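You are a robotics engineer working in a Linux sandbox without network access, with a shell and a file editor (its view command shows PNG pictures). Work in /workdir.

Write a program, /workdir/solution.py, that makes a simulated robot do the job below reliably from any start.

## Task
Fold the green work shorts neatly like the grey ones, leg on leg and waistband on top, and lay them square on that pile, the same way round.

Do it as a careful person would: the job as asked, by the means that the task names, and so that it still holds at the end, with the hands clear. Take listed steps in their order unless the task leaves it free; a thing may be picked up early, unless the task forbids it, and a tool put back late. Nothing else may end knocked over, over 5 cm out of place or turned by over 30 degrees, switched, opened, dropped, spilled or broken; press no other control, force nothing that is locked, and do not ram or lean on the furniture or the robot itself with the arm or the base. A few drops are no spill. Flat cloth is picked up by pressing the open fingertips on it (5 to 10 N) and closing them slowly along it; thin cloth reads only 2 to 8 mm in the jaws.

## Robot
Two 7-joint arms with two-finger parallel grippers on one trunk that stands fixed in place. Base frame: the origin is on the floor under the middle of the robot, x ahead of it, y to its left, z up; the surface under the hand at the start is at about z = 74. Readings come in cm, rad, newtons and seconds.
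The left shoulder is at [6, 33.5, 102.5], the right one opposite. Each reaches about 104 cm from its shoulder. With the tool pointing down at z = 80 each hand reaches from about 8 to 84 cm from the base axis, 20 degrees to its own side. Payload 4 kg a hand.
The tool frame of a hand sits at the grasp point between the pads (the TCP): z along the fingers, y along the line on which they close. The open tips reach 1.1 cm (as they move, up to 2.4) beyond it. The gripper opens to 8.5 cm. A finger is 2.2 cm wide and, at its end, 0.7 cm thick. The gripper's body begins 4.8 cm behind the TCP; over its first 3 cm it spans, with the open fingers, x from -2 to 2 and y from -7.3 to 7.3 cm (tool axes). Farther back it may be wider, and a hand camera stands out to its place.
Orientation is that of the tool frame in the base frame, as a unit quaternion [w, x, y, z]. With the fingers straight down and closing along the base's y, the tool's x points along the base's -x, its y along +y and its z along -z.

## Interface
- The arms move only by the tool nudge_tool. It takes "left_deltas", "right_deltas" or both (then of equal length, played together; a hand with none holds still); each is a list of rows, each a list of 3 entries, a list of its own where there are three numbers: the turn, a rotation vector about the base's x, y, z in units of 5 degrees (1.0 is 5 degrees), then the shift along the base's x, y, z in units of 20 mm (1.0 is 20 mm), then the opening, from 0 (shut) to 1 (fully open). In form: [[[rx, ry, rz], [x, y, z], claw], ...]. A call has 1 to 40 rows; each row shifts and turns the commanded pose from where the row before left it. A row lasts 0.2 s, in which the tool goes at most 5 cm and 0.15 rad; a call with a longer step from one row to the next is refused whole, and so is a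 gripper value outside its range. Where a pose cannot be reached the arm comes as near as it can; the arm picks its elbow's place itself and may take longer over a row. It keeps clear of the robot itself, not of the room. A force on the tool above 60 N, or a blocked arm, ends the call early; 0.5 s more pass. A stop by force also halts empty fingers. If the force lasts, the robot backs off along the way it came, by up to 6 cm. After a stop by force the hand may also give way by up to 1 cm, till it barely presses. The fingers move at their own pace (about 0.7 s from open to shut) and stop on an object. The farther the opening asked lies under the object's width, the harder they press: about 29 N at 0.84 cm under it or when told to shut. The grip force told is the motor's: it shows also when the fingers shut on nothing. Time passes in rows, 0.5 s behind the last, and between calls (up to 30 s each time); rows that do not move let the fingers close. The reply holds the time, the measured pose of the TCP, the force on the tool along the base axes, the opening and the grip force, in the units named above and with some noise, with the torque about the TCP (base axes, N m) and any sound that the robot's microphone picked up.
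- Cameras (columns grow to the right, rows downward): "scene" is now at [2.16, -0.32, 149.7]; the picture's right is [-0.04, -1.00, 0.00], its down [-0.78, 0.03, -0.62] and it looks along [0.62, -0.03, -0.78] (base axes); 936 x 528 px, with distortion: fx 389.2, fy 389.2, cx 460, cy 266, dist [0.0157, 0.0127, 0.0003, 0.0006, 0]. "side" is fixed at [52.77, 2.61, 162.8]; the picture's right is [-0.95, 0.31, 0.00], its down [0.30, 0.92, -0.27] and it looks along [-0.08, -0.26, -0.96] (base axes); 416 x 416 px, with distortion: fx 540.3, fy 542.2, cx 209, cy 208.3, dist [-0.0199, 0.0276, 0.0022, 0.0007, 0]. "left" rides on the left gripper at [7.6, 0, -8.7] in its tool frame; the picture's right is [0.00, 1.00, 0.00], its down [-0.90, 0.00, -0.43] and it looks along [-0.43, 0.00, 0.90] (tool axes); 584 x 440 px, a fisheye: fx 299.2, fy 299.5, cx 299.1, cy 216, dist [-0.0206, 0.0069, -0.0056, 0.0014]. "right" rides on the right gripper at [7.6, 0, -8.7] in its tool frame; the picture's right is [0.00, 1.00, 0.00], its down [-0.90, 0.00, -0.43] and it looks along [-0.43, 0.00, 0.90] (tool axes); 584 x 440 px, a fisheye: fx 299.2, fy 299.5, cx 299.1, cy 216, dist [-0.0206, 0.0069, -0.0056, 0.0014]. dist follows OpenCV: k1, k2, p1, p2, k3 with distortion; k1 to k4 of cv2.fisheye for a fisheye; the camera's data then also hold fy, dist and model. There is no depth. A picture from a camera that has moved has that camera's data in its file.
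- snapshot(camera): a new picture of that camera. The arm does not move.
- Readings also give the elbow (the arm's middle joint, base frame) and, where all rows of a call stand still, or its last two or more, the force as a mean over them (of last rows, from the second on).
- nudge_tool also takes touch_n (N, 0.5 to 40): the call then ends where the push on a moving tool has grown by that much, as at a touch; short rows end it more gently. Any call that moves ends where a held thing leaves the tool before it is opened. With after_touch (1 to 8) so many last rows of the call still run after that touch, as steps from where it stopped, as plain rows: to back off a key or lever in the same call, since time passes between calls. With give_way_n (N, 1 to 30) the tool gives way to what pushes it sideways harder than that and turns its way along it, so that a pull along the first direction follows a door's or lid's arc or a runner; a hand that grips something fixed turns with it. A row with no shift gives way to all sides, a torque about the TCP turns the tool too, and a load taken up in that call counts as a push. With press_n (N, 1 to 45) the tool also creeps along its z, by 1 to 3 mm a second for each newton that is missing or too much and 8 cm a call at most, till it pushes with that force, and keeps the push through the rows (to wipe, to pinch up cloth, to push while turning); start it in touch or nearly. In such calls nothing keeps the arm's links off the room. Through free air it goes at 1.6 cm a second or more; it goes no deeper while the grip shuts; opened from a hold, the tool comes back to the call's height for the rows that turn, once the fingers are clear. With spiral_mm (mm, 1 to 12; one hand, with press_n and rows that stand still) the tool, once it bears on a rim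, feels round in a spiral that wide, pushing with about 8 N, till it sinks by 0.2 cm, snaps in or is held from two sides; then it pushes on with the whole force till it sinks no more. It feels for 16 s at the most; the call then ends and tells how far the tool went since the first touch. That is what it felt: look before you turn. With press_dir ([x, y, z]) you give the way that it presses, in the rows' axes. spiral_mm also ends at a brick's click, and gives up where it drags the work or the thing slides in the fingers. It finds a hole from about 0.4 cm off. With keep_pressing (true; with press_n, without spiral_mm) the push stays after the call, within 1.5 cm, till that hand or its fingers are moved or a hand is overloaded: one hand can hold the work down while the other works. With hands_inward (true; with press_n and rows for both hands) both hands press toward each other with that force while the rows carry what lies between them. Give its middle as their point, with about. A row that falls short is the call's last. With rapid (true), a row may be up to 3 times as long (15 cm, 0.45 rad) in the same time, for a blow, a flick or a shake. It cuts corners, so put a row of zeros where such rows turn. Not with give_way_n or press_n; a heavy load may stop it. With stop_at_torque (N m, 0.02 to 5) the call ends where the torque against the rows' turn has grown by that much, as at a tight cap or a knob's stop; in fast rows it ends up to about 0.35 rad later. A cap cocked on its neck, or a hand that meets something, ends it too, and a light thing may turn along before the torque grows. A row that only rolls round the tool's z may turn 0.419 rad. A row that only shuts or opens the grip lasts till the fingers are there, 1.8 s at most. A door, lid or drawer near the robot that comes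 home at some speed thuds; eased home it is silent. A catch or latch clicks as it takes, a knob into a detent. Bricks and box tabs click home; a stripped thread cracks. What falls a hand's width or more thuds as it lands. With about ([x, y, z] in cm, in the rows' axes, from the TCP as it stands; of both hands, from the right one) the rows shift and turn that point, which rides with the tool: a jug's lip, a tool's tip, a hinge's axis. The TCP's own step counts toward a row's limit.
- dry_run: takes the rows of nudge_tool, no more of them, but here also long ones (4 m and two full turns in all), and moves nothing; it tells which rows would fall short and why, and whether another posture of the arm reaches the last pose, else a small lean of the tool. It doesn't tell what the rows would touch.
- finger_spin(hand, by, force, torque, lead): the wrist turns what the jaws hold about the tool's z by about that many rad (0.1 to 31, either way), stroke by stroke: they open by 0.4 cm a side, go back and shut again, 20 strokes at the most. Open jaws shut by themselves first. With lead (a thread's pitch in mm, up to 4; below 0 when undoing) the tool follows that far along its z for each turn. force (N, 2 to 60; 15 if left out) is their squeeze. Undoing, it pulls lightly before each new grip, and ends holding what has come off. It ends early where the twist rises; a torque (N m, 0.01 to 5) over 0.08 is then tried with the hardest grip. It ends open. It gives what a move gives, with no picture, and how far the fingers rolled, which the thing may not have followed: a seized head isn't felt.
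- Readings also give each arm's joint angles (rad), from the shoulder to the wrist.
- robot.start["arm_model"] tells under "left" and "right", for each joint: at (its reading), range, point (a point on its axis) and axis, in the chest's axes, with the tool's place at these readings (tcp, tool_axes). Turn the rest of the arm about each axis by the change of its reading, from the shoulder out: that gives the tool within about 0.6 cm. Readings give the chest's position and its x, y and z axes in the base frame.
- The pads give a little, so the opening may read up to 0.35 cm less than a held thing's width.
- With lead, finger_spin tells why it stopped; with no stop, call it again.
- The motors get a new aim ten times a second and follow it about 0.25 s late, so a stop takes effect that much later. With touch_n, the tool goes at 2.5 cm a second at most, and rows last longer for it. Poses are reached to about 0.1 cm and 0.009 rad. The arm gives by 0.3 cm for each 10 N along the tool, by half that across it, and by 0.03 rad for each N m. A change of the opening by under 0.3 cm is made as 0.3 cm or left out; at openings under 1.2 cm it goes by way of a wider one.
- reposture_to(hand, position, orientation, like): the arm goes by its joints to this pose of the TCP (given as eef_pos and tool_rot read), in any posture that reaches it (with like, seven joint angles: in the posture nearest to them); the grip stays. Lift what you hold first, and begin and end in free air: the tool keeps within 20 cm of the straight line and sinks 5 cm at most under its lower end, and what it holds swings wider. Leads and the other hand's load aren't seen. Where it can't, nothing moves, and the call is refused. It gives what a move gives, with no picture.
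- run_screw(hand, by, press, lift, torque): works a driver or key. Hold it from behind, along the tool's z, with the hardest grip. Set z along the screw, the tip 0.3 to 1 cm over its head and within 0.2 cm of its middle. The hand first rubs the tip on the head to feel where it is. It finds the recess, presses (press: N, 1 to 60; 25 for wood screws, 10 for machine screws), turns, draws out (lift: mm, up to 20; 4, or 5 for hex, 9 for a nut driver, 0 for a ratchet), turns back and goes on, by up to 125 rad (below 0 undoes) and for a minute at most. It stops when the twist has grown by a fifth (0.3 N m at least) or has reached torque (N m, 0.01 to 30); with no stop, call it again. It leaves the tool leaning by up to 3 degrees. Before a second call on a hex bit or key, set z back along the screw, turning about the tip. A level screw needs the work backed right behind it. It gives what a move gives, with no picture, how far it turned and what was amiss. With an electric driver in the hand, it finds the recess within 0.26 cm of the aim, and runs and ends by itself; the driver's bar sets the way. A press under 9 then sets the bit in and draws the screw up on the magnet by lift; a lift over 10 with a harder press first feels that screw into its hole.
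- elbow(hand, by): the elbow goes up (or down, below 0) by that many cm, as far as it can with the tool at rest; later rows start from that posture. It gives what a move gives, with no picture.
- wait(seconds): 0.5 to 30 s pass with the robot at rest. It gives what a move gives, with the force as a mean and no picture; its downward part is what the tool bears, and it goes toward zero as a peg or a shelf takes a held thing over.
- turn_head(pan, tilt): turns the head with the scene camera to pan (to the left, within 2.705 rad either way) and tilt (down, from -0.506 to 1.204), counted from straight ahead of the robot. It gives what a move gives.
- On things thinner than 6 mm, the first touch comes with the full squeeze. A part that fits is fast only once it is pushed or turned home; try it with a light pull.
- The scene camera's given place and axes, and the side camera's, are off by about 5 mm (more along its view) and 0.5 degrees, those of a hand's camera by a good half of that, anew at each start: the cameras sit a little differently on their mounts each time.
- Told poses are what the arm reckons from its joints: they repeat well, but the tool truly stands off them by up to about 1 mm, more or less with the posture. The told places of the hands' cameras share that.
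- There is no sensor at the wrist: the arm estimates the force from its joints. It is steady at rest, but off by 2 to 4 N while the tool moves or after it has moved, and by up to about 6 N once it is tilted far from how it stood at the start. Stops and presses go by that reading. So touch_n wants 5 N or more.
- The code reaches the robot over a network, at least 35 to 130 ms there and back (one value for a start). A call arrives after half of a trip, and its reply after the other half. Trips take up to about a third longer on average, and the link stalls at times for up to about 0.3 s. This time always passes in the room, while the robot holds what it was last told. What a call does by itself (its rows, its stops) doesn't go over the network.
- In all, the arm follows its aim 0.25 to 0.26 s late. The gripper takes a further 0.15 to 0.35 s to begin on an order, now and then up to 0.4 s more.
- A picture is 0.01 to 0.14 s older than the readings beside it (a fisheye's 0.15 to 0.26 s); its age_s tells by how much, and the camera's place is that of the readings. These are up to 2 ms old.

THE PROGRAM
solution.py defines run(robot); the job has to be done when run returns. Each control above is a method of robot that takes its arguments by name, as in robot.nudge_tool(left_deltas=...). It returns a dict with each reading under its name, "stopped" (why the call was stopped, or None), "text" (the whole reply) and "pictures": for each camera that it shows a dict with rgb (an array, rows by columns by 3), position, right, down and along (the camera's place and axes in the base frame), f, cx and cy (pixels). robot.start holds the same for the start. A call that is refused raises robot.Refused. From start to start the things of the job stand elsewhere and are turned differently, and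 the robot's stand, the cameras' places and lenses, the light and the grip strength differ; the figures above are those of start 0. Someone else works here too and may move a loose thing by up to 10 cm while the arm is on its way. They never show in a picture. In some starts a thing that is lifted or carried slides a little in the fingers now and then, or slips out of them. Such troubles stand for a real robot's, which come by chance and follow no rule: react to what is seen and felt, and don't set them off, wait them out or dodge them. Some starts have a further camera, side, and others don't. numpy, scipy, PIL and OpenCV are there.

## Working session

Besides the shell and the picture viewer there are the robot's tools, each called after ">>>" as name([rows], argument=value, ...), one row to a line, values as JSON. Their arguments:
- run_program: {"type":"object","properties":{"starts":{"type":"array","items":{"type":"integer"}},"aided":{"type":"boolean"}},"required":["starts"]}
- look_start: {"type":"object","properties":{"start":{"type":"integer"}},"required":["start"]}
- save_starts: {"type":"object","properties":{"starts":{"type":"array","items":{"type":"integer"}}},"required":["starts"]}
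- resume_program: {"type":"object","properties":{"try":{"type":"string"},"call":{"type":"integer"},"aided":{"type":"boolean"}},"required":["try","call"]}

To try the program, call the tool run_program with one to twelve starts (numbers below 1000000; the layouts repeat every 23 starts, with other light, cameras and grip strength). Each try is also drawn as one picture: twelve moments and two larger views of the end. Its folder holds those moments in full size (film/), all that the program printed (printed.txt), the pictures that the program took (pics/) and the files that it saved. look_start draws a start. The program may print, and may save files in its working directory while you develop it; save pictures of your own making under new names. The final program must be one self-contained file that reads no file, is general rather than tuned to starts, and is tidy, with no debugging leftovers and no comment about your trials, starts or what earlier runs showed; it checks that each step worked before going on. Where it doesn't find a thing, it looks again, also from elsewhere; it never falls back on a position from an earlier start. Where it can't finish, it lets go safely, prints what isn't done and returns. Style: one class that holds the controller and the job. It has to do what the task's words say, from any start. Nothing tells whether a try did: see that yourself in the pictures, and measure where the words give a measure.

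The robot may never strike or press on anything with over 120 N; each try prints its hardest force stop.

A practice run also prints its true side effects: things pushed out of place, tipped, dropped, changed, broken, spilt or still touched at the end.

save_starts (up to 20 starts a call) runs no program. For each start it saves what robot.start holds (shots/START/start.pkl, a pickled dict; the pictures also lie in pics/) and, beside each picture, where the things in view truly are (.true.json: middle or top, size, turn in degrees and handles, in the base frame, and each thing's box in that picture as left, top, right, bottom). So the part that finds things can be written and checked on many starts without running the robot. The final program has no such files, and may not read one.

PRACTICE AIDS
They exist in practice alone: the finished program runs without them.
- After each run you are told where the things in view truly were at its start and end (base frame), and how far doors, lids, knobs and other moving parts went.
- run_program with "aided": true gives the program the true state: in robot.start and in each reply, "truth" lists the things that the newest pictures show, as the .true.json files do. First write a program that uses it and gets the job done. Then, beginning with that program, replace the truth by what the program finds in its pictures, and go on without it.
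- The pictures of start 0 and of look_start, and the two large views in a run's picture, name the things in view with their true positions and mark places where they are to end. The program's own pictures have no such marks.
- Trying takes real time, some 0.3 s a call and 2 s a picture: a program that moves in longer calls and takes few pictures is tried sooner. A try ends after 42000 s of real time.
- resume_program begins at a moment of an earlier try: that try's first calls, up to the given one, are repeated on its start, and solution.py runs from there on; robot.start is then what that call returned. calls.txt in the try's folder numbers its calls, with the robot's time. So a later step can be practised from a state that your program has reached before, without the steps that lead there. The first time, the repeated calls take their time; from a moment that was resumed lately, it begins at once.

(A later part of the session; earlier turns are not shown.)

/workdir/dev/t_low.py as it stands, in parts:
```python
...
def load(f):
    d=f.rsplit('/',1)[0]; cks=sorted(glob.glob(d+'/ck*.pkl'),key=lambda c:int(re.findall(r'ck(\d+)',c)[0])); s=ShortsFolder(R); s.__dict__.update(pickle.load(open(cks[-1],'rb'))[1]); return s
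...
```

```bash
cd /workdir; for d in runs/079* runs/080* runs/088*; do echo "$(basename $d): $(grep -h "# half" $d/log.txt | sed 's/, /,/g' | cut -c1-220)"; done; ls runs/088_start137 | head -80; cat dev/seq.py | head -30
```

```text
079_start123: 
079_start127:    # half 1124.9 [-0.1,1.6] [0.3,0.8] [-0.2,0.4] [-1.0,-0.3] [-1.2,0.1] [0.0,0.7] [-0.2,1.0] [-1.0,0.2] [-0.6,0.7]
079_start134:    # half 1167.7 [-0.3,1.1] [0.2,0.7] [0.1,0.7] [0.2,0.7] [0.0,0.9] [-0.5,0.8] [-0.4,0.8] [-0.0,1.0] [-0.2,1.1]
079_start146: 
079_start166:    # half 1175.1 [0.4,2.0] [-0.5,0.1] [0.5,0.7] [-0.6,0.4] [-0.9,0.2] [0.1,0.7] [0.4,1.5] [-0.5,0.3] [-0.1,0.5]
079_start169: 
079_start189:    # half 1069.5 [-0.5,1.0] [0.4,0.6] [-0.6,0.3] [-1.4,-0.7] [-1.7,-0.2] [-0.3,0.7] [-1.9,1.5] [-2.8,-1.6] [-0.7,0.3]
   # half 1051.4 [-0.4,0.8] [-0.2,0.2] [-0.6,-0.3] [-1.4,-0.7] [-1.7,-0.4] [-0.4,0.3] [-1.6,0.9] [-2.7,-0.5] [-1.3,0.1]
079_start192: 
079_start215:    # half 1080.4 [0.0,1.6] [-0.9,-0.5] [-1.0,-0.7] [-1.3,-0.8] [-1.4,-0.4] [-0.3,0.2] [-0.4,1.0] [-1.2,-0.4] [-1.3,-0.0]
079_start238: 
079_start261:    # half 1101.7 [0.3,2.1] [-0.4,0.0] [-0.6,-0.2] [-0.9,-0.5] [-1.4,-0.1] [-0.7,0.2] [-1.3,1.2] [-2.7,-1.5] [-0.9,0.1]
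   # half 1117.8 [-0.1,1.3] [0.0,0.1] [0.2,0.8] [-0.5,-0.2] [-0.8,0.4] [-1.4,-0.1] [-0.6,1.7] [-2.0,-1.1] [-0.8,0.6]
079_start284:    # half 1033.1 [0.3,1.1] [-0.7,-0.5] [-0.9,-0.4] [-0.7,-0.4] [-1.0,-0.6] [-0.5,0.4] [-3.5,0.7] [-4.5,-2.7] [-2.2,1.0]
080_start149:    # half 1159.3 [-0.5,1.3] [0.5,0.9] [0.2,0.5] [-0.6,0.3] [-1.0,0.6] [0.6,1.2] [-0.4,1.1] [-0.2,0.6] [-0.7,0.9]
080_start25:    # half 1108.7 [-0.3,0.9] [-0.1,0.9] [-0.4,0.5] [-1.2,-0.4] [-1.2,0.3] [-0.2,0.1] [0.0,0.9] [-1.3,-0.6] [-0.4,0.5]
080_start27:    # half 1150.8 [0.1,1.4] [0.4,0.8] [-0.1,0.7] [-0.8,-0.1] [-1.1,0.2] [0.4,0.7] [-0.2,1.4] [-0.7,0.5] [-0.3,0.9]
080_start35:    # half 1131.1 [-0.1,1.8] [0.2,0.4] [-0.2,0.3] [-0.9,-0.4] [-1.1,0.2] [0.0,0.6] [-0.4,1.7] [-1.4,-0.3] [-0.4,0.3]
080_start38: 
080_start39:    # half 1109.2 [-0.1,1.5] [0.2,0.7] [-0.4,0.2] [-1.3,-0.4] [-1.3,0.1] [-0.3,0.4] [-0.4,1.2] [-1.4,0.5] [-0.7,0.3]
080_start46:    # half 1097.6 [0.0,1.6] [-0.4,-0.2] [-0.5,0.1] [-1.2,-0.7] [-1.3,0.3] [-0.2,0.3] [-0.3,0.8] [-1.2,-0.1] [-0.6,0.2]
080_start47:    # half 1125.4 [-0.0,1.1] [0.4,0.6] [-0.3,0.4] [-0.8,0.1] [-1.2,-0.0] [0.2,0.4] [-0.1,1.2] [-1.0,0.3] [-0.2,0.5]
080_start53:    # half 1130.9 [-0.3,1.2] [0.0,0.6] [-0.0,0.4] [-0.7,0.3] [-1.0,0.3] [0.2,0.4] [-0.2,0.8] [-0.7,0.9] [-0.5,0.5]
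080_start59:    # half 1127.5 [-0.3,0.8] [0.2,1.3] [-0.4,0.3] [-0.5,0.1] [-0.7,0.7] [0.5,0.7] [-0.3,0.8] [-0.4,0.6] [-0.8,0.3]
080_start60:    # half 1158.6 [0.4,1.0] [0.1,1.9] [0.0,0.9] [-0.7,0.1] [-0.8,0.6] [0.3,0.6] [-0.1,1.4] [-0.6,0.1] [-0.6,0.9]
080_start78:    # half 1168.5 [0.7,1.9] [-0.2,0.4] [0.2,0.5] [-0.7,0.2] [-0.8,0.4] [-0.5,0.5] [1.0,2.0] [-0.9,-0.4] [-0.4,0.4]
   # half 1195.9 [0.8,2.2] [0.2,0.9] [-0.1,0.5] [-0.4,0.3] [-0.6,0.7] [0.6,0.9] [0.5,2.0] [-0.9,0.9] [-0.3,0.7]
088_start136:    # half 1118.4 [-0.2,1.5] [0.2,0.7] [-0.2,0.1] [-0.8,-0.2] [-0.9,0.6] [-0.2,0.5] [-0.2,0.9] [-0.9,-0.5] [-0.6,0.5]
088_start137: 
088_start212:    # half 1134.5 [-0.0,1.2] [-0.6,-0.1] [0.0,0.2] [-0.2,0.3] [-0.6,0.4] [-0.4,0.1] [-0.1,1.2] [-0.6,0.2] [-0.3,0.4]
088_start43:    # half 1171.7 [0.5,1.5] [0.6,0.8] [0.2,0.6] [-0.8,0.3] [-0.9,0.5] [-0.2,0.4] [0.3,1.8] [-0.7,0.6] [0.0,0.8]
088_start49:    # half 1152.4 [1.1,2.4] [1.0,1.3] [-0.1,0.9] [-1.2,-0.2] [-1.3,-0.0] [0.1,0.5] [0.2,0.9] [-1.0,-0.1] [-0.3,0.4]
   # half 1116.8 [0.1,2.2] [0.5,1.4] [-0.6,0.7] [-1.5,-0.5] [-1.5,-0.5] [-0.3,1.0] [-0.1,0.6] [-0.7,-0.2] [-1.1,0.3]
088_start52: 
088_start61:    # half 1132.2 [0.1,1.5] [0.5,1.0] [-0.4,0.3] [-1.0,-0.4] [-1.2,0.4] [-0.2,0.6] [-0.2,1.1] [-0.9,0.1] [-0.7,0.8]
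088_start63:    # half 1141.4 [-0.2,1.4] [0.5,0.9] [0.1,0.5] [-0.6,0.0] [-0.8,0.6] [-0.1,0.5] [-0.5,1.4] [-0.8,-0.1] [-0.5,0.9]
088_start64:    # half 1126.8 [-0.2,1.4] [0.3,0.8] [-0.4,0.3] [-1.1,0.0] [-1.5,0.0] [0.2,0.8] [-0.2,1.0] [-0.9,0.3] [-0.4,0.5]
088_start79:    # half 1155.2 [0.4,1.5] [0.7,1.0] [-0.1,0.3] [-0.4,0.1] [-0.7,0.9] [-0.6,0.5] [0.1,1.3] [-0.7,0.2] [-0.0,0.7]
088_start8: 
088_start88:    # half 1096.5 [-0.4,1.6] [-0.4,0.3] [-0.3,0.2] [-1.2,-0.5] [-1.4,-0.3] [0.0,0.3] [-0.3,0.6] [-1.1,-0.8] [-1.2,0.4]
calls.txt
ck0.pkl
ck101.pkl
ck104.pkl
ck116.pkl
ck120.pkl
ck123.pkl
ck133.pkl
ck137.pkl
ck140.pkl
ck152.pkl
ck156.pkl
ck159.pkl
ck16.pkl
ck169.pkl
ck173.pkl
ck176.pkl
ck186.pkl
ck190.pkl
ck193.pkl
ck205.pkl
ck209.pkl
ck28.pkl
ck33.pkl
ck43.pkl
ck48.pkl
ck5.pkl
ck51.pkl
ck63.pkl
ck67.pkl
ck70.pkl
ck80.pkl
ck84.pkl
ck87.pkl
ck97.pkl
film
film.png
log.txt
p01_scene_survey.pkl
p02_right_survey.pkl
p03_scene_take_corner.pkl
p04_left_take_corner.pkl
p05_left_take_corner.pkl
p06_scene_take_lowest.pkl
p07_scene_take_lowest.pkl
p08_right_take_lowest.pkl
p09_scene_stretch.pkl
p10_scene_take_apex.pkl
p11_right_take_apex.pkl
p12_scene_stretch.pkl
p13_left_take_seam.pkl
p14_right_take_seam.pkl
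p15_right_take_seam.pkl
p16_left_fold_legs.pkl
p17_right_fold_legs.pkl
p18_left_take_seam.pkl
p19_right_take_seam.pkl
p20_scene_stretch.pkl
p21_left_take_seam.pkl
p22_right_take_seam.pkl
p23_left_fold_legs.pkl
p24_right_fold_legs.pkl
p25_left_take_seam.pkl
p26_right_take_seam.pkl
p27_right_take_seam.pkl
p28_scene_stretch.pkl
p29_left_take_seam.pkl
p30_right_take_seam.pkl
p31_scene_stretch.pkl
p32_left_take_seam.pkl
p33_right_take_seam.pkl
p34_right_take_seam.pkl
p35_scene_stretch.pkl
p36_left_take_seam.pkl
p37_right_take_seam.pkl
p38_left_fold_legs.pkl
p39_right_fold_legs.pkl
p40_left_take_seam.pkl
p41_right_take_seam.pkl
p42_scene_stretch.pkl
"""seq.py run first count : scene crops and right views along a laying"""
import pickle,cv2,numpy as np,sys,glob
sys.path.insert(0,'/workdir/dev')
from geo import *
run,k0,n=sys.argv[1],int(sys.argv[2]),int(sys.argv[3]); top=[];bot=[]
for i in range(n):
    for j,L in ((0,top),(1,bot)):
        f=glob.glob(f'runs/{run}/p{k0+2*i+j:02d}_*.pkl')[0]; p=pickle.load(open(f,'rb')); im=p['rgb'][:,:,::-1].copy()
        C=np.array(p['truth']['own_corners']); Q=project(p,C)
        im=np.uint8(255*(im/255.)**0.7)
        for k,q in enumerate(Q): cv2.circle(im,tuple(np.int32(q)),3,(0,0,255) if k<2 else (255,0,0),1)
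        if j==0:
            c=(Q[np.argmin(C[:2,2])]*.65+Q[2+np.argmin(C[2:,2])]*.35)+[0,-10]; im=cv2.getRectSubPix(im,(220,200),tuple(map(float,c)))
        else:
            c=Q[np.argmin(C[:2,2])]+[-30,30]; im=cv2.getRectSubPix(im,(308,280),tuple(map(float,c)))
        L.append(cv2.resize(im,(330,300),interpolation=cv2.INTER_CUBIC))
h=n//2 if n>4 else n
rows=[np.hstack(top[:h]),np.hstack(bot[:h])]+([np.hstack(top[h:]),np.hstack(bot[h:])] if n>4 else [])
cv2.imwrite('out/a.png',np.vstack(rows))
```

```bash
cd /workdir; cat > dev/pk.py <<'E'
import pickle,cv2,numpy as np,sys,glob
run=sys.argv[1]; ims=[]
for k in sys.argv[2:]:
    f=glob.glob(f'runs/{run}/p{int(k):02d}_*.pkl')[0]; p=pickle.load(open(f,'rb')); im=np.uint8(255*(p['rgb'][:,:,::-1]/255.)**0.75)
    if im.shape[1]>900: im=im[:,120:820]
    im=cv2.resize(im,(480,362)); cv2.putText(im,f.split('/')[-1],(5,15),0,0.5,(0,0,255),1); ims.append(im)
while len(ims)%4: ims.append(ims[0]*0)
cv2.imwrite('out/a.png',np.vstack([np.hstack(ims[i:i+4]) for i in range(0,len(ims),4)]))
E
python dev/pk.py 088_start137 16 17 18 20 21 22 23 24 25 28 29 30 32 36 38 40
```

```text
(no output)
```

View /workdir/out/a.png

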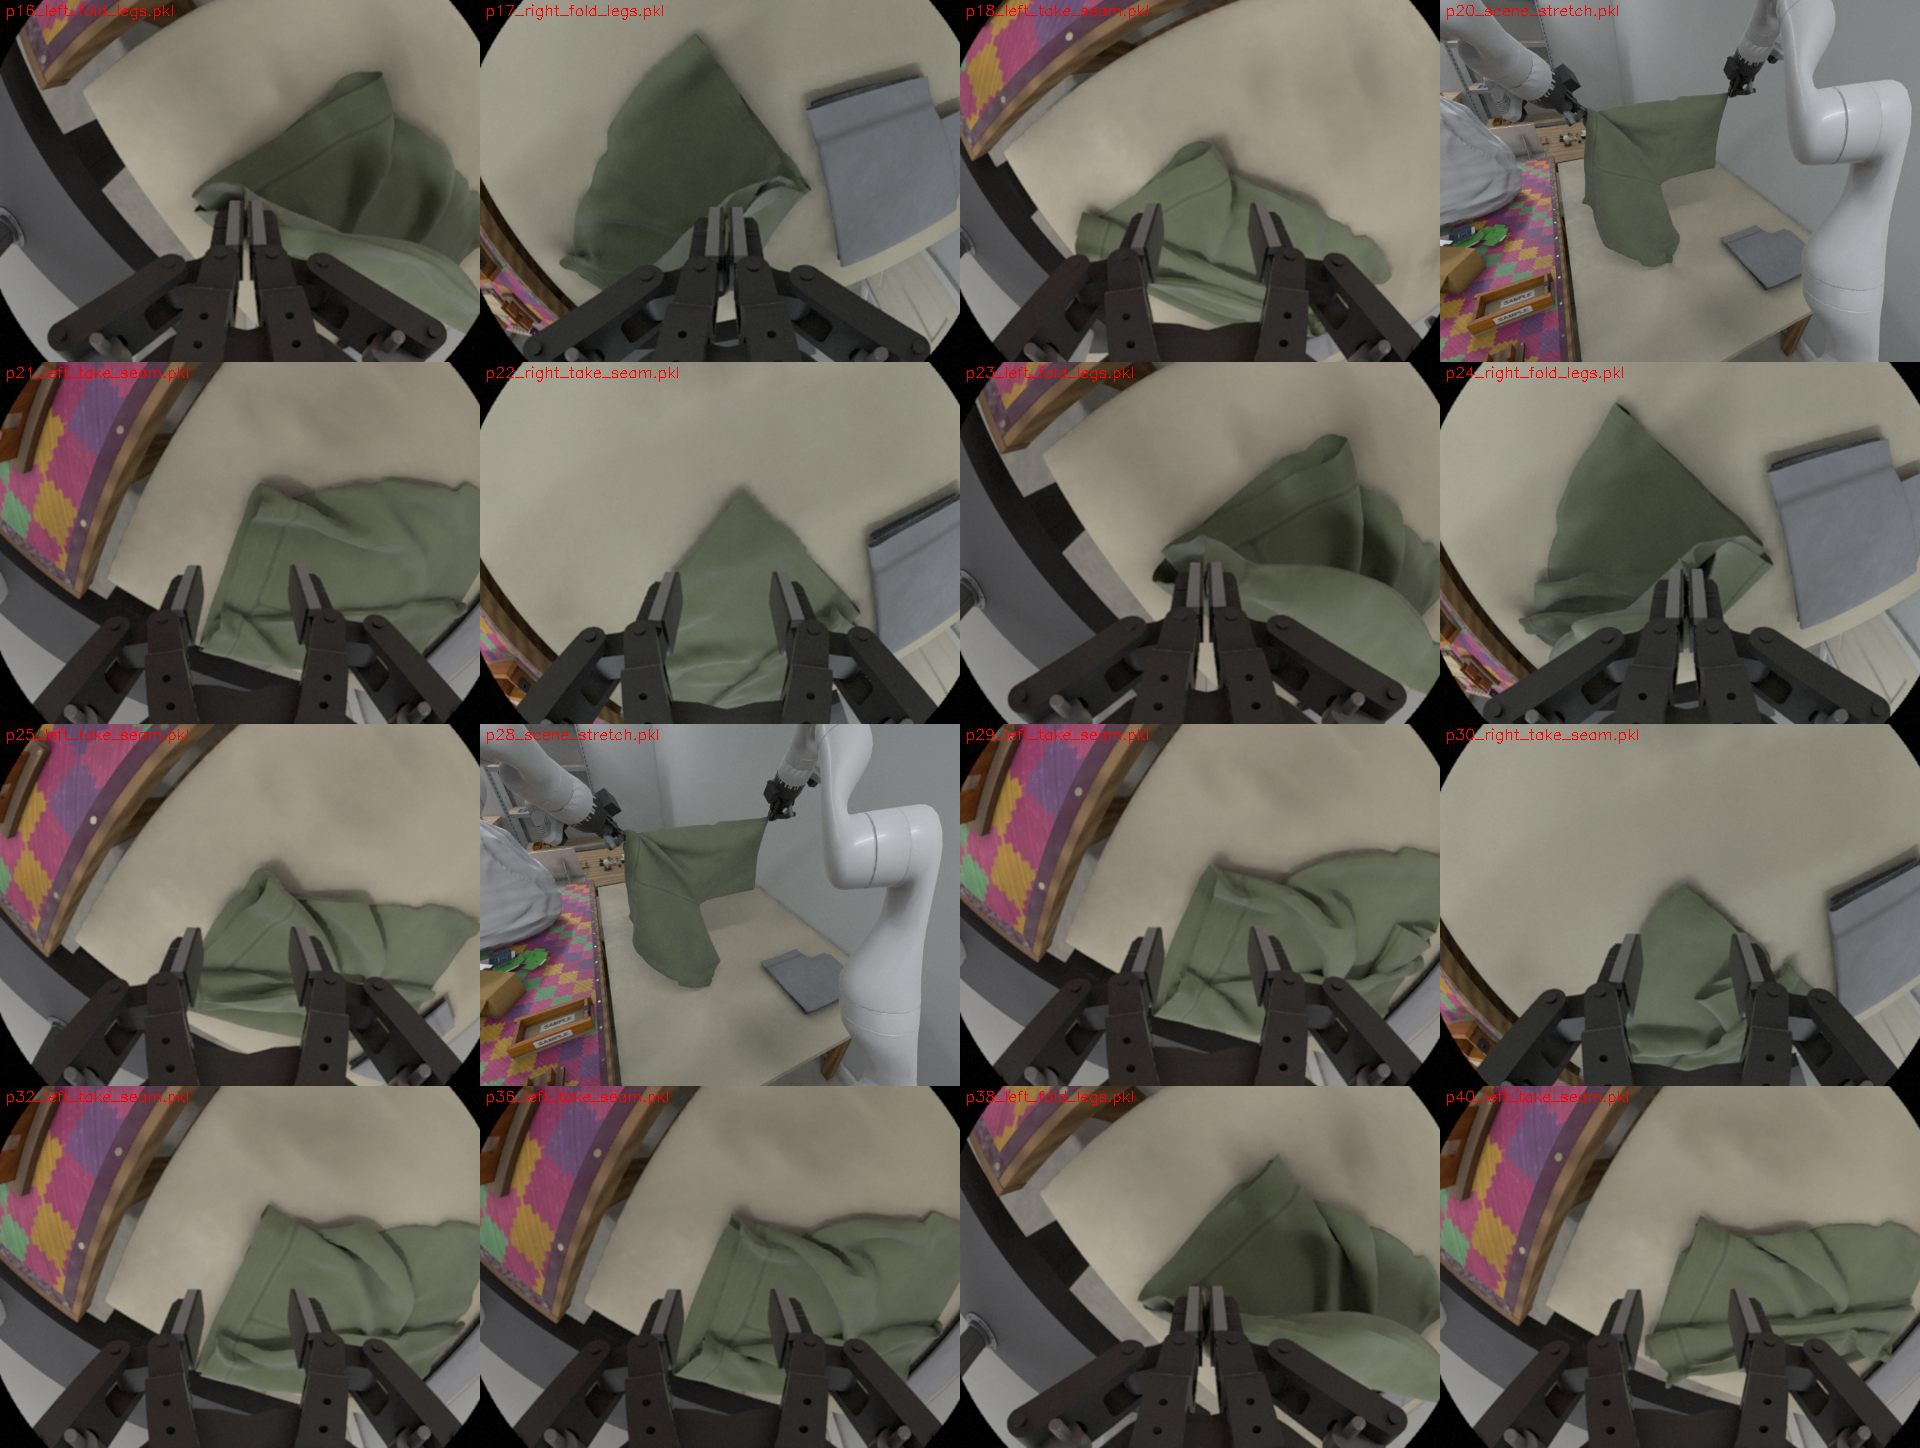

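```bash
cd /workdir; cat > dev/t_sp.py <<'E'
import glob,re,pickle,numpy as np
from scipy.spatial.transform import Rotation as R
for d in sorted(glob.glob('runs/07[3-9]_*')+glob.glob('runs/08*')):
    try: L=open(d+'/log.txt').read().split('\n')
    except: continue
    span=None; last=None
    for i,l in enumerate(L):
        if '# span' in l: span=float(l.split()[-1])
        if l.startswith('== ') and l.split()[1] not in('stretch',): span=None
        m=re.search(r'snap (p\d+) scene',l)
        if m: last=m.group(1)
        if '# drape' in l:
            v=l.split()[2:]
            if float(v[1])>=5 or float(v[2])<50: continue
            f=glob.glob(f'{d}/{last}_*.pkl')
            if not f: continue
            p=pickle.load(open(f[0],'rb')); r=p['reading']; C=np.array(p['truth']['own_corners']); o=[]
            for h in('left','right'):
                w,x,y,z=r[h+'_tool_rot']; t=np.array(r[h+'_eef_pos'])+1.9*R.from_quat([x,y,z,w]).apply([0,0,1]); dd=np.linalg.norm(C-t,axis=1); o.append(f'{dd.argmin()}:{dd.min():.1f}')
            nxt=[x.strip()[2:48] for x in L[i+1:] if '# span' in x or 'FAIL' in x][:1]
            print('SEAM' if span else 'first',d[5:],'L',int(d.split('start')[1])%23,span,v,o,np.round(r['left_wrist_force']).tolist(),np.round(r['right_wrist_force']).tolist(),nxt)
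E
python dev/t_sp.py | sort | tr -d "'," 
```

```text
SEAM 073_start32 L 9 41.2 [42.7 -2.0 66.5 6.5 1962.0] [2:1.7 1:0.8] [2.0 -4.0 -2.0] [-2.0 4.0 -2.0] [span 45.4]
SEAM 073_start32 L 9 41.6 [42.7 -2.0 63.5 6.2 1806.2] [2:1.8 1:0.9] [2.0 -5.0 -2.0] [-2.0 4.0 -0.0] [span 45.7]
SEAM 074_start97 L 5 38.9 [42.8 0.0 62.0 5.1 1619.8] [2:0.8 1:1.4] [2.0 -1.0 -3.0] [0.0 -4.0 -3.0] [span 43.9]
SEAM 076_start90 L 21 41.8 [43.0 1.0 56.0 7.8 1818.8] [3:2.4 0:3.5] [-2.0 -8.0 1.0] [-2.0 2.0 0.0] [span 45.6]
SEAM 076_start97 L 5 37.7 [43.0 0.0 65.5 7.7 1760.5] [3:0.8 0:0.4] [-0.0 0.0 -3.0] [2.0 -4.0 -2.0] [span 39.6]
SEAM 076_start97 L 5 39.6 [43.1 1.0 67.5 7.6 1792.0] [2:0.5 1:0.5] [0.0 0.0 -2.0] [2.0 -4.0 -3.0] [span 42.9]
SEAM 077_start117 L 2 41.1 [43.0 1.0 64.0 9.0 1883.2] [2:2.3 1:0.5] [1.0 1.0 -1.0] [-1.0 3.0 0.0] [span 44.8]
SEAM 077_start120 L 5 41.0 [42.3 -0.5 62.0 5.8 1630.5] [3:1.0 0:1.6] [2.0 -3.0 -1.0] [-2.0 2.0 -3.0] [span 42.6]
SEAM 077_start146 L 8 39.4 [42.9 0.5 62.5 8.8 1718.5] [2:0.8 1:0.4] [-0.0 2.0 -6.0] [-1.0 0.0 -2.0] [span 40.5]
SEAM 077_start146 L 8 40.4 [43.1 1.0 62.0 4.8 1664.5] [3:2.5 0:0.7] [-1.0 0.0 -4.0] [-2.0 -1.0 -2.0] [span 39.4]
SEAM 077_start146 L 8 40.5 [43.0 -1.0 61.5 6.6 1662.8] [3:0.5 0:0.6] [-2.0 2.0 -6.0] [-1.0 0.0 -1.0] [span 40.8]
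SEAM 077_start146 L 8 40.8 [43.0 0.5 65.5 7.8 1672.8] [2:1.4 1:0.5] [-1.0 2.0 -5.0] [-1.0 0.0 -1.0] []
SEAM 078_start166 L 5 35.5 [43.2 4.5 62.0 8.4 1617.8] [3:8.6 0:3.0] [-2.0 -2.0 -3.0] [-1.0 -1.0 -0.0] [ FAIL the cloth is not where it was]
SEAM 078_start166 L 5 35.6 [42.9 4.5 65.5 8.8 1714.8] [2:4.2 1:2.0] [-3.0 -2.0 -3.0] [-1.0 -1.0 -2.0] [span 35.5]
SEAM 078_start166 L 5 41.9 [42.8 -1.5 63.5 5.6 1911.2] [2:2.1 1:2.7] [-1.0 -4.0 -2.0] [-2.0 1.0 2.0] [span 43.2]
SEAM 078_start261 L 8 37.5 [43.0 1.5 60.0 4.6 1685.5] [2:1.3 1:7.5] [1.0 -1.0 0.0] [-1.0 2.0 1.0] [span 41.0]
SEAM 078_start261 L 8 38.6 [42.9 0.5 61.5 8.2 1830.8] [2:1.1 1:0.3] [0.0 -1.0 -0.0] [-2.0 2.0 1.0] [span 42.5]
SEAM 078_start261 L 8 41.0 [43.1 0.0 66.0 5.4 1795.2] [3:0.5 0:1.1] [-2.0 0.0 -1.0] [-2.0 1.0 1.0] [span 38.6]
SEAM 079_start166 L 5 42.1 [43.0 -1.0 64.5 6.4 1885.8] [2:1.7 1:1.6] [-0.0 -4.0 -2.0] [-2.0 -1.0 -1.0] [span 42.8]
SEAM 079_start169 L 8 37.3 [43.0 1.0 64.0 8.3 1642.5] [2:2.6 1:0.8] [2.0 1.0 -4.0] [-1.0 1.0 -1.0] [span 38.8]
SEAM 079_start169 L 8 37.9 [43.0 0.0 67.5 7.7 1639.8] [3:1.7 0:1.5] [1.0 2.0 -3.0] [-2.0 0.0 -1.0] [span 37.3]
SEAM 079_start169 L 8 38.6 [43.0 2.0 62.5 4.3 1657.2] [2:5.2 1:4.6] [3.0 1.0 -2.0] [-2.0 -1.0 -0.0] [span 37.9]
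SEAM 079_start169 L 8 38.8 [42.8 0.5 63.5 9.4 1645.2] [3:2.4 0:2.0] [5.0 1.0 -4.0] [-1.0 -0.0 1.0] []
SEAM 079_start169 L 8 42.5 [43.0 1.0 67.5 6.5 1995.8] [2:1.4 1:2.1] [1.0 0.0 -4.0] [1.0 0.0 -1.0] [span 44.0]
SEAM 079_start189 L 5 43.2 [42.9 -2.5 62.5 6.1 1921.0] [3:0.5 0:0.8] [-0.0 -1.0 -1.0] [0.0 0.0 -4.0] [span 44.0]
SEAM 079_start192 L 8 25.7 [42.9 -0.5 60.5 8.6 1360.8] [3:7.1 0:1.7] [1.0 -2.0 -4.0] [1.0 1.0 1.0] [ FAIL the cloth is not where it was]
SEAM 079_start192 L 8 29.1 [42.9 -1.0 64.0 6.8 1570.8] [3:2.5 0:0.3] [2.0 -4.0 -4.0] [1.0 3.0 0.0] [span 35.0]
SEAM 079_start192 L 8 35.0 [43.0 3.5 64.5 8.9 1401.8] [2:9.1 1:1.8] [2.0 -2.0 -5.0] [-0.0 2.0 0.0] [span 25.7]
SEAM 079_start192 L 8 39.4 [41.9 -1.5 55.5 12.8 1286.0] [2:5.3 1:2.0] [-2.0 -8.0 -5.0] [1.0 7.0 -0.0] [span 29.1]
SEAM 079_start284 L 8 43.0 [43.0 1.0 61.5 4.7 1799.5] [3:2.4 0:1.8] [-1.0 -2.0 -2.0] [-2.0 2.0 -1.0] [span 44.5]
SEAM 080_start38 L 15 43.1 [42.9 0.0 64.0 5.9 1751.8] [3:1.2 0:1.3] [-2.0 -1.0 -4.0] [-0.0 3.0 -3.0] [span 46.2]
SEAM 088_start137 L 22 39.8 [43.1 0.0 64.0 8.1 1757.2] [3:0.9 0:1.0] [-3.0 -3.0 -2.0] [-2.0 1.0 2.0] [span 41.3]
SEAM 088_start137 L 22 40.6 [43.1 1.5 67.0 7.4 1822.2] [3:1.8 0:1.2] [-4.0 -4.0 -2.0] [-3.0 -1.0 -0.0] [span 42.9]
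SEAM 088_start137 L 22 41.2 [42.9 -0.5 62.5 6.4 1754.5] [3:1.6 0:1.9] [-3.0 -4.0 -1.0] [-3.0 1.0 -1.0] [span 42.2]
SEAM 088_start137 L 22 41.3 [43.1 2.0 66.0 7.3 1777.8] [2:0.7 1:1.1] [-3.0 -3.0 -2.0] [-1.0 -1.0 -0.0] [span 40.6]
SEAM 088_start137 L 22 42.9 [43.1 0.0 64.5 8.2 1819.5] [3:1.6 0:0.7] [-4.0 -4.0 -2.0] [-2.0 1.0 -1.0] [span 44.5]
SEAM 088_start79 L 10 43.2 [43.1 0.5 62.5 5.2 1866.8] [3:0.8 0:0.8] [-1.0 -2.0 -3.0] [-0.0 3.0 -0.0] [span 45.9]
SEAM 088_start88 L 19 42.5 [43.0 -1.5 63.0 7.0 1726.0] [2:1.3 1:0.8] [0.0 2.0 -3.0] [0.0 2.0 -0.0] [span 43.6]
first 073_start100 L 8 None [42.6 -1.5 60.5 8.6 1850.0] [3:1.7 0:1.0] [-2.0 0.0 -3.0] [-0.0 6.0 -2.0] [span 44.4]
first 073_start100 L 8 None [42.9 2.0 55.5 6.7 1471.2] [3:2.2 0:1.3] [-2.0 1.0 -3.0] [-1.0 4.0 -2.0] [span 44.9]
first 073_start24 L 1 None [42.9 -0.5 57.5 1.9 1422.5] [3:2.7 0:1.4] [1.0 -3.0 -2.0] [0.0 1.0 -1.0] [span 45.2]
first 073_start32 L 9 None [42.9 -0.5 52.5 5.7 1524.2] [3:1.6 0:1.9] [1.0 -3.0 -1.0] [-2.0 2.0 -1.0] [span 41.6]
first 073_start33 L 10 None [42.9 -1.5 56.0 4.0 1556.2] [3:0.9 0:1.1] [1.0 0.0 0.0] [-1.0 2.0 1.0] [span 45.2]
first 073_start41 L 18 None [42.9 -2.5 53.5 4.7 1504.8] [3:1.2 0:1.7] [-1.0 -2.0 -2.0] [-2.0 1.0 -2.0] [span 44.5]
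first 073_start42 L 19 None [42.9 -1.0 52.0 6.5 1450.2] [3:1.8 0:2.4] [2.0 -3.0 -3.0] [-1.0 1.0 -0.0] [span 45.1]
first 073_start42 L 19 None [42.9 0.5 54.5 -2.7 1388.0] [2:2.0 1:5.1] [2.0 -3.0 -4.0] [-1.0 3.0 -1.0] [ FAIL the cloth is not where it was]
first 073_start67 L 21 None [43.1 -2.0 52.5 6.2 1547.8] [3:2.0 0:1.8] [-1.0 2.0 -3.0] [1.0 1.0 -0.0] [span 44.2]
first 073_start68 L 22 None [42.6 -1.5 57.0 5.4 1758.5] [2:1.2 1:1.1] [-1.0 -1.0 -1.0] [1.0 3.0 0.0] [span 43.1]
first 073_start74 L 5 None [42.9 -2.0 56.5 3.1 1381.2] [3:1.2 0:1.3] [1.0 -4.0 -3.0] [-3.0 2.0 -1.0] [span 44.9]
first 074_start123 L 8 None [43.0 0.0 57.5 5.1 1518.0] [3:2.2 0:2.0] [-2.0 -4.0 -4.0] [-1.0 -1.0 1.0] [span 44.7]
first 074_start23 L 0 None [42.8 -1.5 54.5 4.8 1590.2] [3:1.3 0:2.0] [-2.0 -3.0 -2.0] [-0.0 0.0 -1.0] [span 45.5]
first 074_start26 L 3 None [43.0 -0.5 52.5 6.7 1426.5] [3:1.6 0:1.5] [1.0 -4.0 -3.0] [1.0 4.0 -1.0] [span 45.5]
first 074_start30 L 7 None [43.0 -2.0 54.0 6.5 1478.2] [3:1.6 0:1.1] [-1.0 -1.0 -4.0] [-1.0 2.0 -1.0] [span 44.3]
first 074_start36 L 13 None [43.0 0.5 58.0 7.2 1649.2] [3:1.1 0:1.6] [0.0 -1.0 -2.0] [-1.0 2.0 -0.0] [span 45.0]
first 074_start37 L 14 None [42.8 -1.0 57.5 4.9 1400.0] [3:1.3 0:1.7] [3.0 -3.0 -3.0] [1.0 4.0 -1.0] [span 45.0]
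first 074_start55 L 9 None [42.9 -3.0 53.5 6.0 1570.5] [3:0.7 0:2.5] [1.0 1.0 -1.0] [1.0 2.0 -2.0] [span 44.5]
first 074_start56 L 10 None [42.9 -1.0 60.0 5.2 1619.5] [3:1.2 0:2.0] [-0.0 -2.0 -2.0] [3.0 2.0 -4.0] [span 45.4]
first 074_start65 L 19 None [42.9 -1.0 51.5 5.7 1444.5] [3:1.9 0:1.9] [-0.0 -1.0 0.0] [-1.0 3.0 0.0] [span 45.1]
first 074_start90 L 21 None [43.0 -1.5 55.5 5.6 1553.0] [3:1.6 0:2.2] [-1.0 -7.0 0.0] [-3.0 2.0 1.0] [span 43.2]
first 074_start90 L 21 None [43.0 3.5 51.5 3.4 1060.8] [2:16.3 0:2.2] [-0.0 -6.0 -2.0] [-1.0 2.0 1.0] []
first 074_start91 L 22 None [42.4 -0.5 52.5 4.0 1228.0] [3:1.0 0:1.8] [3.0 -4.0 -2.0] [1.0 6.0 -3.0] [span 42.6]
first 074_start97 L 5 None [43.2 -0.5 56.5 4.6 1422.5] [3:1.7 0:1.5] [0.0 -1.0 -1.0] [1.0 -3.0 -2.0] [span 43.1]
first 076_start123 L 8 None [42.9 0.5 52.5 4.0 1573.8] [3:1.3 0:1.6] [-3.0 -3.0 -4.0] [-1.0 -1.0 1.0] [span 43.2]
first 076_start123 L 8 None [43.0 0.0 60.0 4.2 1709.2] [3:1.7 0:1.9] [-2.0 -5.0 -5.0] [-1.0 1.0 -1.0] [ FAIL the cloth is not where it was]
first 076_start23 L 0 None [42.9 -1.5 55.0 6.3 1551.8] [3:1.4 0:1.7] [-2.0 -4.0 -0.0] [-2.0 4.0 -1.0] [span 44.7]
first 076_start26 L 3 None [42.9 -0.5 54.0 5.3 1482.0] [3:1.4 0:0.1] [1.0 -4.0 -3.0] [0.0 3.0 -2.0] [span 44.8]
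first 076_start29 L 6 None [42.9 -2.0 60.0 4.5 1666.0] [2:2.6 1:0.9] [1.0 -2.0 -2.0] [0.0 3.0 -2.0] [span 43.0]
first 076_start29 L 6 None [43.0 0.0 54.5 1.8 1306.8] [3:1.9 0:1.5] [0.0 -2.0 0.0] [0.0 4.0 -2.0] [ FAIL the cloth is not where it was]
first 076_start36 L 13 None [42.9 0.0 56.0 3.1 1411.0] [3:0.7 0:2.7] [0.0 -1.0 -2.0] [-2.0 2.0 -1.0] [ FAIL the cloth is not where it was]
first 076_start36 L 13 None [43.0 -1.0 51.5 4.6 1546.8] [2:1.3 1:1.4] [-1.0 -3.0 -1.0] [-0.0 1.0 -0.0] []
first 076_start37 L 14 None [42.9 0.0 55.5 5.0 1316.0] [3:2.2 0:1.0] [3.0 -3.0 -2.0] [2.0 2.0 -1.0] [span 42.9]
first 076_start37 L 14 None [42.9 0.0 66.5 5.4 1559.8] [3:4.8 0:1.4] [2.0 -2.0 -1.0] [2.0 2.0 -1.0] [ FAIL the cloth is not where it was]
first 076_start45 L 22 None [42.9 0.0 54.0 7.6 1474.0] [3:0.8 0:1.0] [1.0 -0.0 -2.0] [0.0 2.0 -1.0] [span 43.3]
first 076_start55 L 9 None [42.9 -1.0 52.0 7.7 1466.2] [3:1.6 0:2.7] [2.0 -1.0 -1.0] [-0.0 3.0 -2.0] [span 44.7]
first 076_start56 L 10 None [42.8 -0.5 54.5 5.7 1473.2] [3:1.6 0:1.6] [-0.0 -3.0 -3.0] [3.0 2.0 -3.0] [span 44.9]
first 076_start65 L 19 None [42.7 -1.5 54.5 3.6 1252.5] [3:1.3 0:0.3] [-1.0 -3.0 0.0] [0.0 6.0 -1.0] [ FAIL the cloth is not where it was]
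first 076_start65 L 19 None [42.9 -0.5 52.0 4.7 1327.2] [3:2.5 0:1.9] [0.0 -1.0 -1.0] [-0.0 3.0 -1.0] [span 37.6]
first 076_start90 L 21 None [43.0 0.0 55.5 6.5 1628.0] [3:2.1 0:2.6] [-0.0 -7.0 1.0] [-2.0 2.0 -0.0] [span 44.3]
first 076_start97 L 5 None [43.0 -1.5 55.5 6.7 1543.8] [3:1.4 0:1.2] [1.0 -1.0 -2.0] [0.0 -4.0 -3.0] [span 42.3]
first 077_start109 L 17 None [42.9 -2.0 50.5 7.8 1515.5] [3:1.4 0:2.6] [-0.0 -3.0 -3.0] [-0.0 4.0 -2.0] [span 45.1]
first 077_start110 L 18 None [43.0 -0.5 57.5 5.5 1523.2] [3:1.7 0:1.9] [3.0 -2.0 -4.0] [-0.0 -3.0 -0.0] [span 45.1]
first 077_start111 L 19 None [43.0 -1.0 54.0 6.8 1549.8] [3:1.2 0:2.1] [-2.0 -1.0 -3.0] [-1.0 1.0 -1.0] [span 44.7]
first 077_start112 L 20 None [42.9 -1.0 53.0 5.8 1587.0] [3:1.1 0:1.4] [-2.0 0.0 0.0] [2.0 2.0 -2.0] [span 44.7]
first 077_start113 L 21 None [43.0 -0.5 54.0 7.4 1541.5] [3:2.2 0:1.1] [-0.0 -2.0 -2.0] [-1.0 1.0 -0.0] [span 44.5]
first 077_start114 L 22 None [43.0 0.5 53.5 8.9 1523.8] [3:1.8 0:2.4] [-1.0 -4.0 -1.0] [-0.0 0.0 -3.0] [span 44.1]
first 077_start117 L 2 None [42.9 -1.0 54.0 5.9 1503.0] [3:1.6 0:1.4] [-1.0 1.0 0.0] [-1.0 4.0 -2.0] [span 45.3]
first 077_start117 L 2 None [43.0 0.0 60.0 6.1 1363.5] [2:2.2 1:1.3] [-1.0 -1.0 -2.0] [0.0 3.0 1.0] []
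first 077_start118 L 3 None [42.9 -1.0 53.0 8.7 1537.2] [3:2.0 0:1.8] [0.0 -2.0 -4.0] [1.0 1.0 0.0] [span 45.0]
first 077_start120 L 5 None [41.7 -0.5 58.0 4.9 1622.0] [2:3.4 1:3.8] [3.0 -4.0 0.0] [-6.0 4.0 -4.0] [span 41.0]
first 077_start120 L 5 None [42.9 -0.5 57.0 4.1 1570.5] [3:0.5 0:1.3] [0.0 -1.0 0.0] [-4.0 1.0 -2.0] [span 43.6]
first 077_start121 L 6 None [42.9 0.0 59.0 6.3 1661.8] [3:1.4 0:0.6] [-2.0 -0.0 -1.0] [0.0 4.0 -3.0] [span 43.5]
first 077_start125 L 10 None [42.9 0.0 56.0 6.2 1502.0] [3:1.8 0:0.7] [1.0 0.0 0.0] [-4.0 4.0 -2.0] [span 44.8]
first 077_start146 L 8 None [42.8 -1.5 55.5 6.4 1780.0] [2:1.5 1:0.9] [-1.0 0.0 -5.0] [-1.0 1.0 -0.0] [span 40.4]
first 078_start120 L 5 None [42.7 -0.5 60.5 5.1 1648.2] [3:1.1 0:1.6] [0.0 -0.0 -0.0] [-1.0 -1.0 -3.0] [span 44.9]
first 078_start140 L 2 None [43.0 -1.0 54.5 6.6 1528.5] [3:1.8 0:1.4] [3.0 -3.0 -2.0] [-1.0 0.0 -1.0] [span 45.3]
first 078_start143 L 5 None [43.1 -1.0 56.0 8.3 1455.0] [3:2.0 0:1.1] [4.0 -2.0 -0.0] [-3.0 5.0 -0.0] [span 45.0]
first 078_start146 L 8 None [42.9 -2.0 53.5 2.4 1594.8] [3:1.7 0:1.9] [1.0 -0.0 -5.0] [-1.0 1.0 -2.0] [span 36.8]
first 078_start163 L 2 None [43.0 -1.0 55.0 6.2 1410.2] [3:1.5 0:1.1] [1.0 -3.0 -4.0] [1.0 1.0 -1.0] [span 45.0]
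first 078_start166 L 5 None [42.9 -0.5 58.5 7.2 1750.8] [2:0.5 1:1.8] [-2.0 -2.0 -2.0] [-1.0 -2.0 -1.0] []
first 078_start166 L 5 None [42.9 1.0 54.5 5.6 1379.5] [3:1.6 0:6.1] [-2.0 -2.0 -3.0] [-2.0 -1.0 -0.0] [span 41.9]
first 078_start169 L 8 None [42.8 -1.0 56.0 0.1 1649.8] [2:1.8 1:7.8] [1.0 -1.0 -3.0] [-2.0 3.0 0.0] [ FAIL the cloth is not where it was]
first 078_start169 L 8 None [43.2 1.0 55.5 3.1 1612.2] [3:2.1 0:0.9] [3.0 1.0 -3.0] [-2.0 -0.0 -2.0] [span 34.5]
first 078_start192 L 8 None [42.1 0.0 58.0 1.8 1397.0] [2:2.7 1:0.8] [1.0 -7.0 -4.0] [1.0 7.0 -1.0] [ FAIL the cloth is not where it was]
first 078_start215 L 8 None [42.9 1.0 56.0 5.0 1595.8] [3:1.5 0:1.2] [-1.0 -3.0 -2.0] [-0.0 -0.0 1.0] [span 43.4]
first 078_start238 L 8 None [42.6 -1.0 59.0 6.6 1781.2] [3:3.3 0:2.1] [3.0 -3.0 -1.0] [-1.0 4.0 -2.0] []
first 078_start238 L 8 None [42.9 -0.5 53.0 6.6 1460.8] [3:2.0 0:2.1] [3.0 -1.0 -2.0] [-0.0 2.0 -2.0] [span 43.7]
first 078_start261 L 8 None [43.0 -0.5 56.5 7.2 1615.8] [3:2.1 0:0.9] [0.0 1.0 -0.0] [-1.0 2.0 0.0] [span 43.8]
first 079_start123 L 8 None [42.6 -0.5 53.5 4.3 1099.0] [3:0.9 0:1.2] [-4.0 -8.0 -4.0] [0.0 4.0 -0.0] [ FAIL the cloth is not where it was]
first 079_start123 L 8 None [42.8 -0.5 54.5 1.1 1443.2] [2:2.1 1:2.0] [-3.0 -6.0 -3.0] [0.0 4.0 -0.0] [ FAIL the cloth is not where it was]
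first 079_start127 L 12 None [42.9 -2.0 55.0 7.9 1405.0] [3:1.6 0:1.5] [0.0 -3.0 -2.0] [-2.0 2.0 -2.0] [span 45.0]
first 079_start134 L 19 None [43.0 0.0 54.5 7.1 1480.2] [3:2.0 0:2.1] [-4.0 0.0 -1.0] [0.0 0.0 -1.0] [span 45.2]
first 079_start166 L 5 None [43.0 0.0 53.5 5.3 1456.8] [3:1.2 0:1.6] [-1.0 -3.0 -2.0] [-1.0 0.0 0.0] [span 42.1]
first 079_start169 L 8 None [42.9 -0.5 56.5 5.6 1562.2] [3:2.8 0:2.6] [3.0 1.0 -1.0] [-2.0 1.0 1.0] [span 42.5]
first 079_start189 L 5 None [42.7 -2.0 62.5 6.7 1824.5] [2:3.2 1:1.4] [0.0 -2.0 -2.0] [-1.0 1.0 0.0] [span 43.2]
first 079_start189 L 5 None [42.9 -2.5 52.5 7.4 1550.2] [3:1.4 0:1.1] [-1.0 -1.0 -3.0] [-2.0 1.0 -2.0] [span 44.4]
first 079_start192 L 8 None [42.2 -1.5 52.5 5.0 1288.5] [3:1.5 0:4.0] [-0.0 -6.0 -4.0] [0.0 6.0 1.0] [span 39.4]
first 079_start215 L 8 None [43.0 -1.0 56.5 5.2 1732.8] [3:1.3 0:0.8] [-1.0 -2.0 -3.0] [1.0 -1.0 0.0] [span 44.6]
first 079_start238 L 8 None [42.9 -1.5 51.5 9.9 1269.5] [3:7.8 0:4.6] [4.0 -2.0 -2.0] [0.0 2.0 -0.0] [ FAIL the cloth is not where it was]
first 079_start261 L 8 None [42.6 -1.5 59.0 9.3 1702.0] [2:3.9 1:2.2] [-1.0 -3.0 1.0] [-2.0 5.0 1.0] [span 44.6]
first 079_start261 L 8 None [43.0 -2.0 54.0 6.9 1573.8] [3:2.6 0:2.3] [-0.0 0.0 0.0] [-0.0 2.0 1.0] [span 45.4]
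first 079_start284 L 8 None [42.9 -1.0 55.5 6.6 1634.8] [3:2.0 0:2.8] [-1.0 -2.0 -2.0] [-2.0 1.0 -1.0] [span 44.2]
first 079_start284 L 8 None [43.0 -0.5 62.5 6.7 1648.2] [2:4.0 1:1.7] [-0.0 -3.0 -2.0] [-3.0 3.0 -1.0] [span 44.0]
first 080_start149 L 11 None [43.0 0.0 56.5 5.9 1534.2] [3:1.3 0:0.7] [1.0 -1.0 -0.0] [-1.0 1.0 -1.0] [span 45.3]
first 080_start25 L 2 None [43.0 -0.5 53.0 7.0 1582.8] [3:1.6 0:2.0] [0.0 2.0 -2.0] [1.0 1.0 -0.0] [span 45.6]
first 080_start27 L 4 None [43.1 -1.0 55.5 5.0 1415.8] [3:2.1 0:1.5] [1.0 -3.0 -3.0] [1.0 0.0 0.0] [span 45.3]
first 080_start35 L 12 None [43.0 -1.5 50.5 5.5 1504.0] [3:0.6 0:1.8] [1.0 -3.0 -0.0] [-1.0 1.0 -0.0] [span 44.2]
first 080_start38 L 15 None [42.9 -1.5 53.5 7.0 1387.8] [3:0.7 0:0.8] [-0.0 -2.0 -4.0] [-0.0 2.0 -1.0] [ FAIL the cloth is not where it was]
first 080_start38 L 15 None [43.0 -2.0 51.5 7.0 1449.5] [3:1.1 0:1.0] [-1.0 -4.0 -4.0] [-0.0 3.0 -2.0] [span 45.5]
first 080_start39 L 16 None [42.9 -2.0 55.5 8.4 1572.0] [3:1.2 0:3.2] [2.0 -1.0 -1.0] [0.0 3.0 -2.0] [span 44.9]
first 080_start46 L 0 None [43.0 -2.0 53.5 6.6 1477.0] [3:1.1 0:1.1] [-1.0 -2.0 -4.0] [-1.0 2.0 1.0] [span 43.4]
first 080_start47 L 1 None [42.9 0.0 55.5 5.0 1623.0] [3:1.4 0:2.8] [-4.0 -3.0 -5.0] [-1.0 3.0 3.0] [span 44.2]
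first 080_start53 L 7 None [42.9 1.0 55.5 7.3 1416.8] [3:2.3 0:5.0] [2.0 -3.0 -1.0] [2.0 0.0 -1.0] [span 44.2]
first 080_start59 L 13 None [42.8 -1.0 54.0 7.3 1543.2] [3:1.1 0:2.1] [-1.0 -1.0 0.0] [-1.0 1.0 -2.0] [span 44.3]
first 080_start60 L 14 None [43.0 -1.5 56.5 5.9 1629.8] [3:0.7 0:1.4] [0.0 -1.0 -0.0] [-1.0 1.0 -1.0] [span 45.6]
first 080_start78 L 9 None [43.0 -0.5 58.0 8.2 1570.0] [3:1.4 0:1.4] [-0.0 -1.0 -3.0] [-2.0 3.0 -2.0] [span 44.6]
first 080_start78 L 9 None [43.0 0.0 55.0 6.2 1484.8] [3:1.2 0:1.4] [0.0 1.0 -4.0] [-0.0 4.0 -2.0] [span 43.9]
first 088_start136 L 21 None [43.0 -2.0 56.5 6.4 1602.2] [3:2.0 0:1.9] [-3.0 -1.0 -2.0] [1.0 4.0 -0.0] [span 45.5]
first 088_start137 L 22 None [42.9 -1.0 55.5 6.9 1625.8] [3:1.6 0:2.3] [-4.0 -4.0 -1.0] [-2.0 1.0 -1.0] [span 44.1]
first 088_start212 L 5 None [43.0 -0.5 55.0 6.1 1543.2] [2:2.0 1:1.7] [2.0 -3.0 -3.0] [-2.0 4.0 -4.0] [span 44.8]
first 088_start43 L 20 None [43.1 0.0 56.5 7.0 1629.8] [3:1.8 0:2.0] [1.0 2.0 -3.0] [-2.0 2.0 -2.0] [span 45.2]
first 088_start49 L 3 None [42.9 -0.5 62.5 8.9 1898.8] [2:2.9 1:3.3] [-2.0 1.0 1.0] [-2.0 1.0 -1.0] [span 43.6]
first 088_start49 L 3 None [43.0 -1.0 54.5 7.9 1644.2] [3:1.5 0:1.1] [-4.0 1.0 1.0] [-2.0 1.0 -0.0] [span 45.5]
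first 088_start52 L 6 None [42.2 -1.0 60.0 9.1 1742.0] [2:1.6 1:0.4] [1.0 -8.0 0.0] [2.0 6.0 -3.0] [span 45.0]
first 088_start52 L 6 None [42.3 0.0 55.5 6.3 1400.5] [3:3.1 0:0.7] [1.0 -6.0 0.0] [1.0 5.0 -2.0] [ FAIL the cloth is not where it was]
first 088_start61 L 15 None [42.9 -2.0 54.5 4.6 1307.0] [3:2.1 0:1.0] [4.0 -3.0 -1.0] [2.0 -0.0 -2.0] [span 45.2]
first 088_start63 L 17 None [42.9 -1.0 55.5 8.1 1549.8] [3:1.5 0:0.7] [-1.0 -3.0 -2.0] [0.0 0.0 -1.0] [span 45.5]
first 088_start64 L 18 None [42.9 0.0 54.0 8.4 1464.2] [3:1.8 0:1.7] [-1.0 -1.0 -2.0] [-0.0 2.0 -2.0] [span 45.8]
first 088_start79 L 10 None [42.9 -1.5 54.5 5.1 1487.2] [3:1.4 0:0.2] [-1.0 -1.0 -1.0] [0.0 2.0 1.0] [span 46.4]
first 088_start8 L 8 None [42.7 -0.5 57.0 8.3 1754.0] [2:2.3 1:2.5] [-1.0 -2.0 -5.0] [3.0 4.0 1.0] [ FAIL the left hand has no cloth]
first 088_start8 L 8 None [42.8 -0.5 55.0 3.7 1382.8] [2:1.0 1:1.4] [-2.0 -2.0 -5.0] [3.0 5.0 -1.0] []
first 088_start88 L 19 None [42.8 0.0 54.5 3.7 1077.2] [2:7.2 1:0.8] [0.0 -1.0 -2.0] [-1.0 2.0 -3.0] [span 42.5]
first 088_start88 L 19 None [42.9 1.0 50.5 5.5 1475.0] [3:2.2 0:2.6] [0.0 -1.0 -3.0] [0.0 2.0 -2.0] [span 42.5]
```

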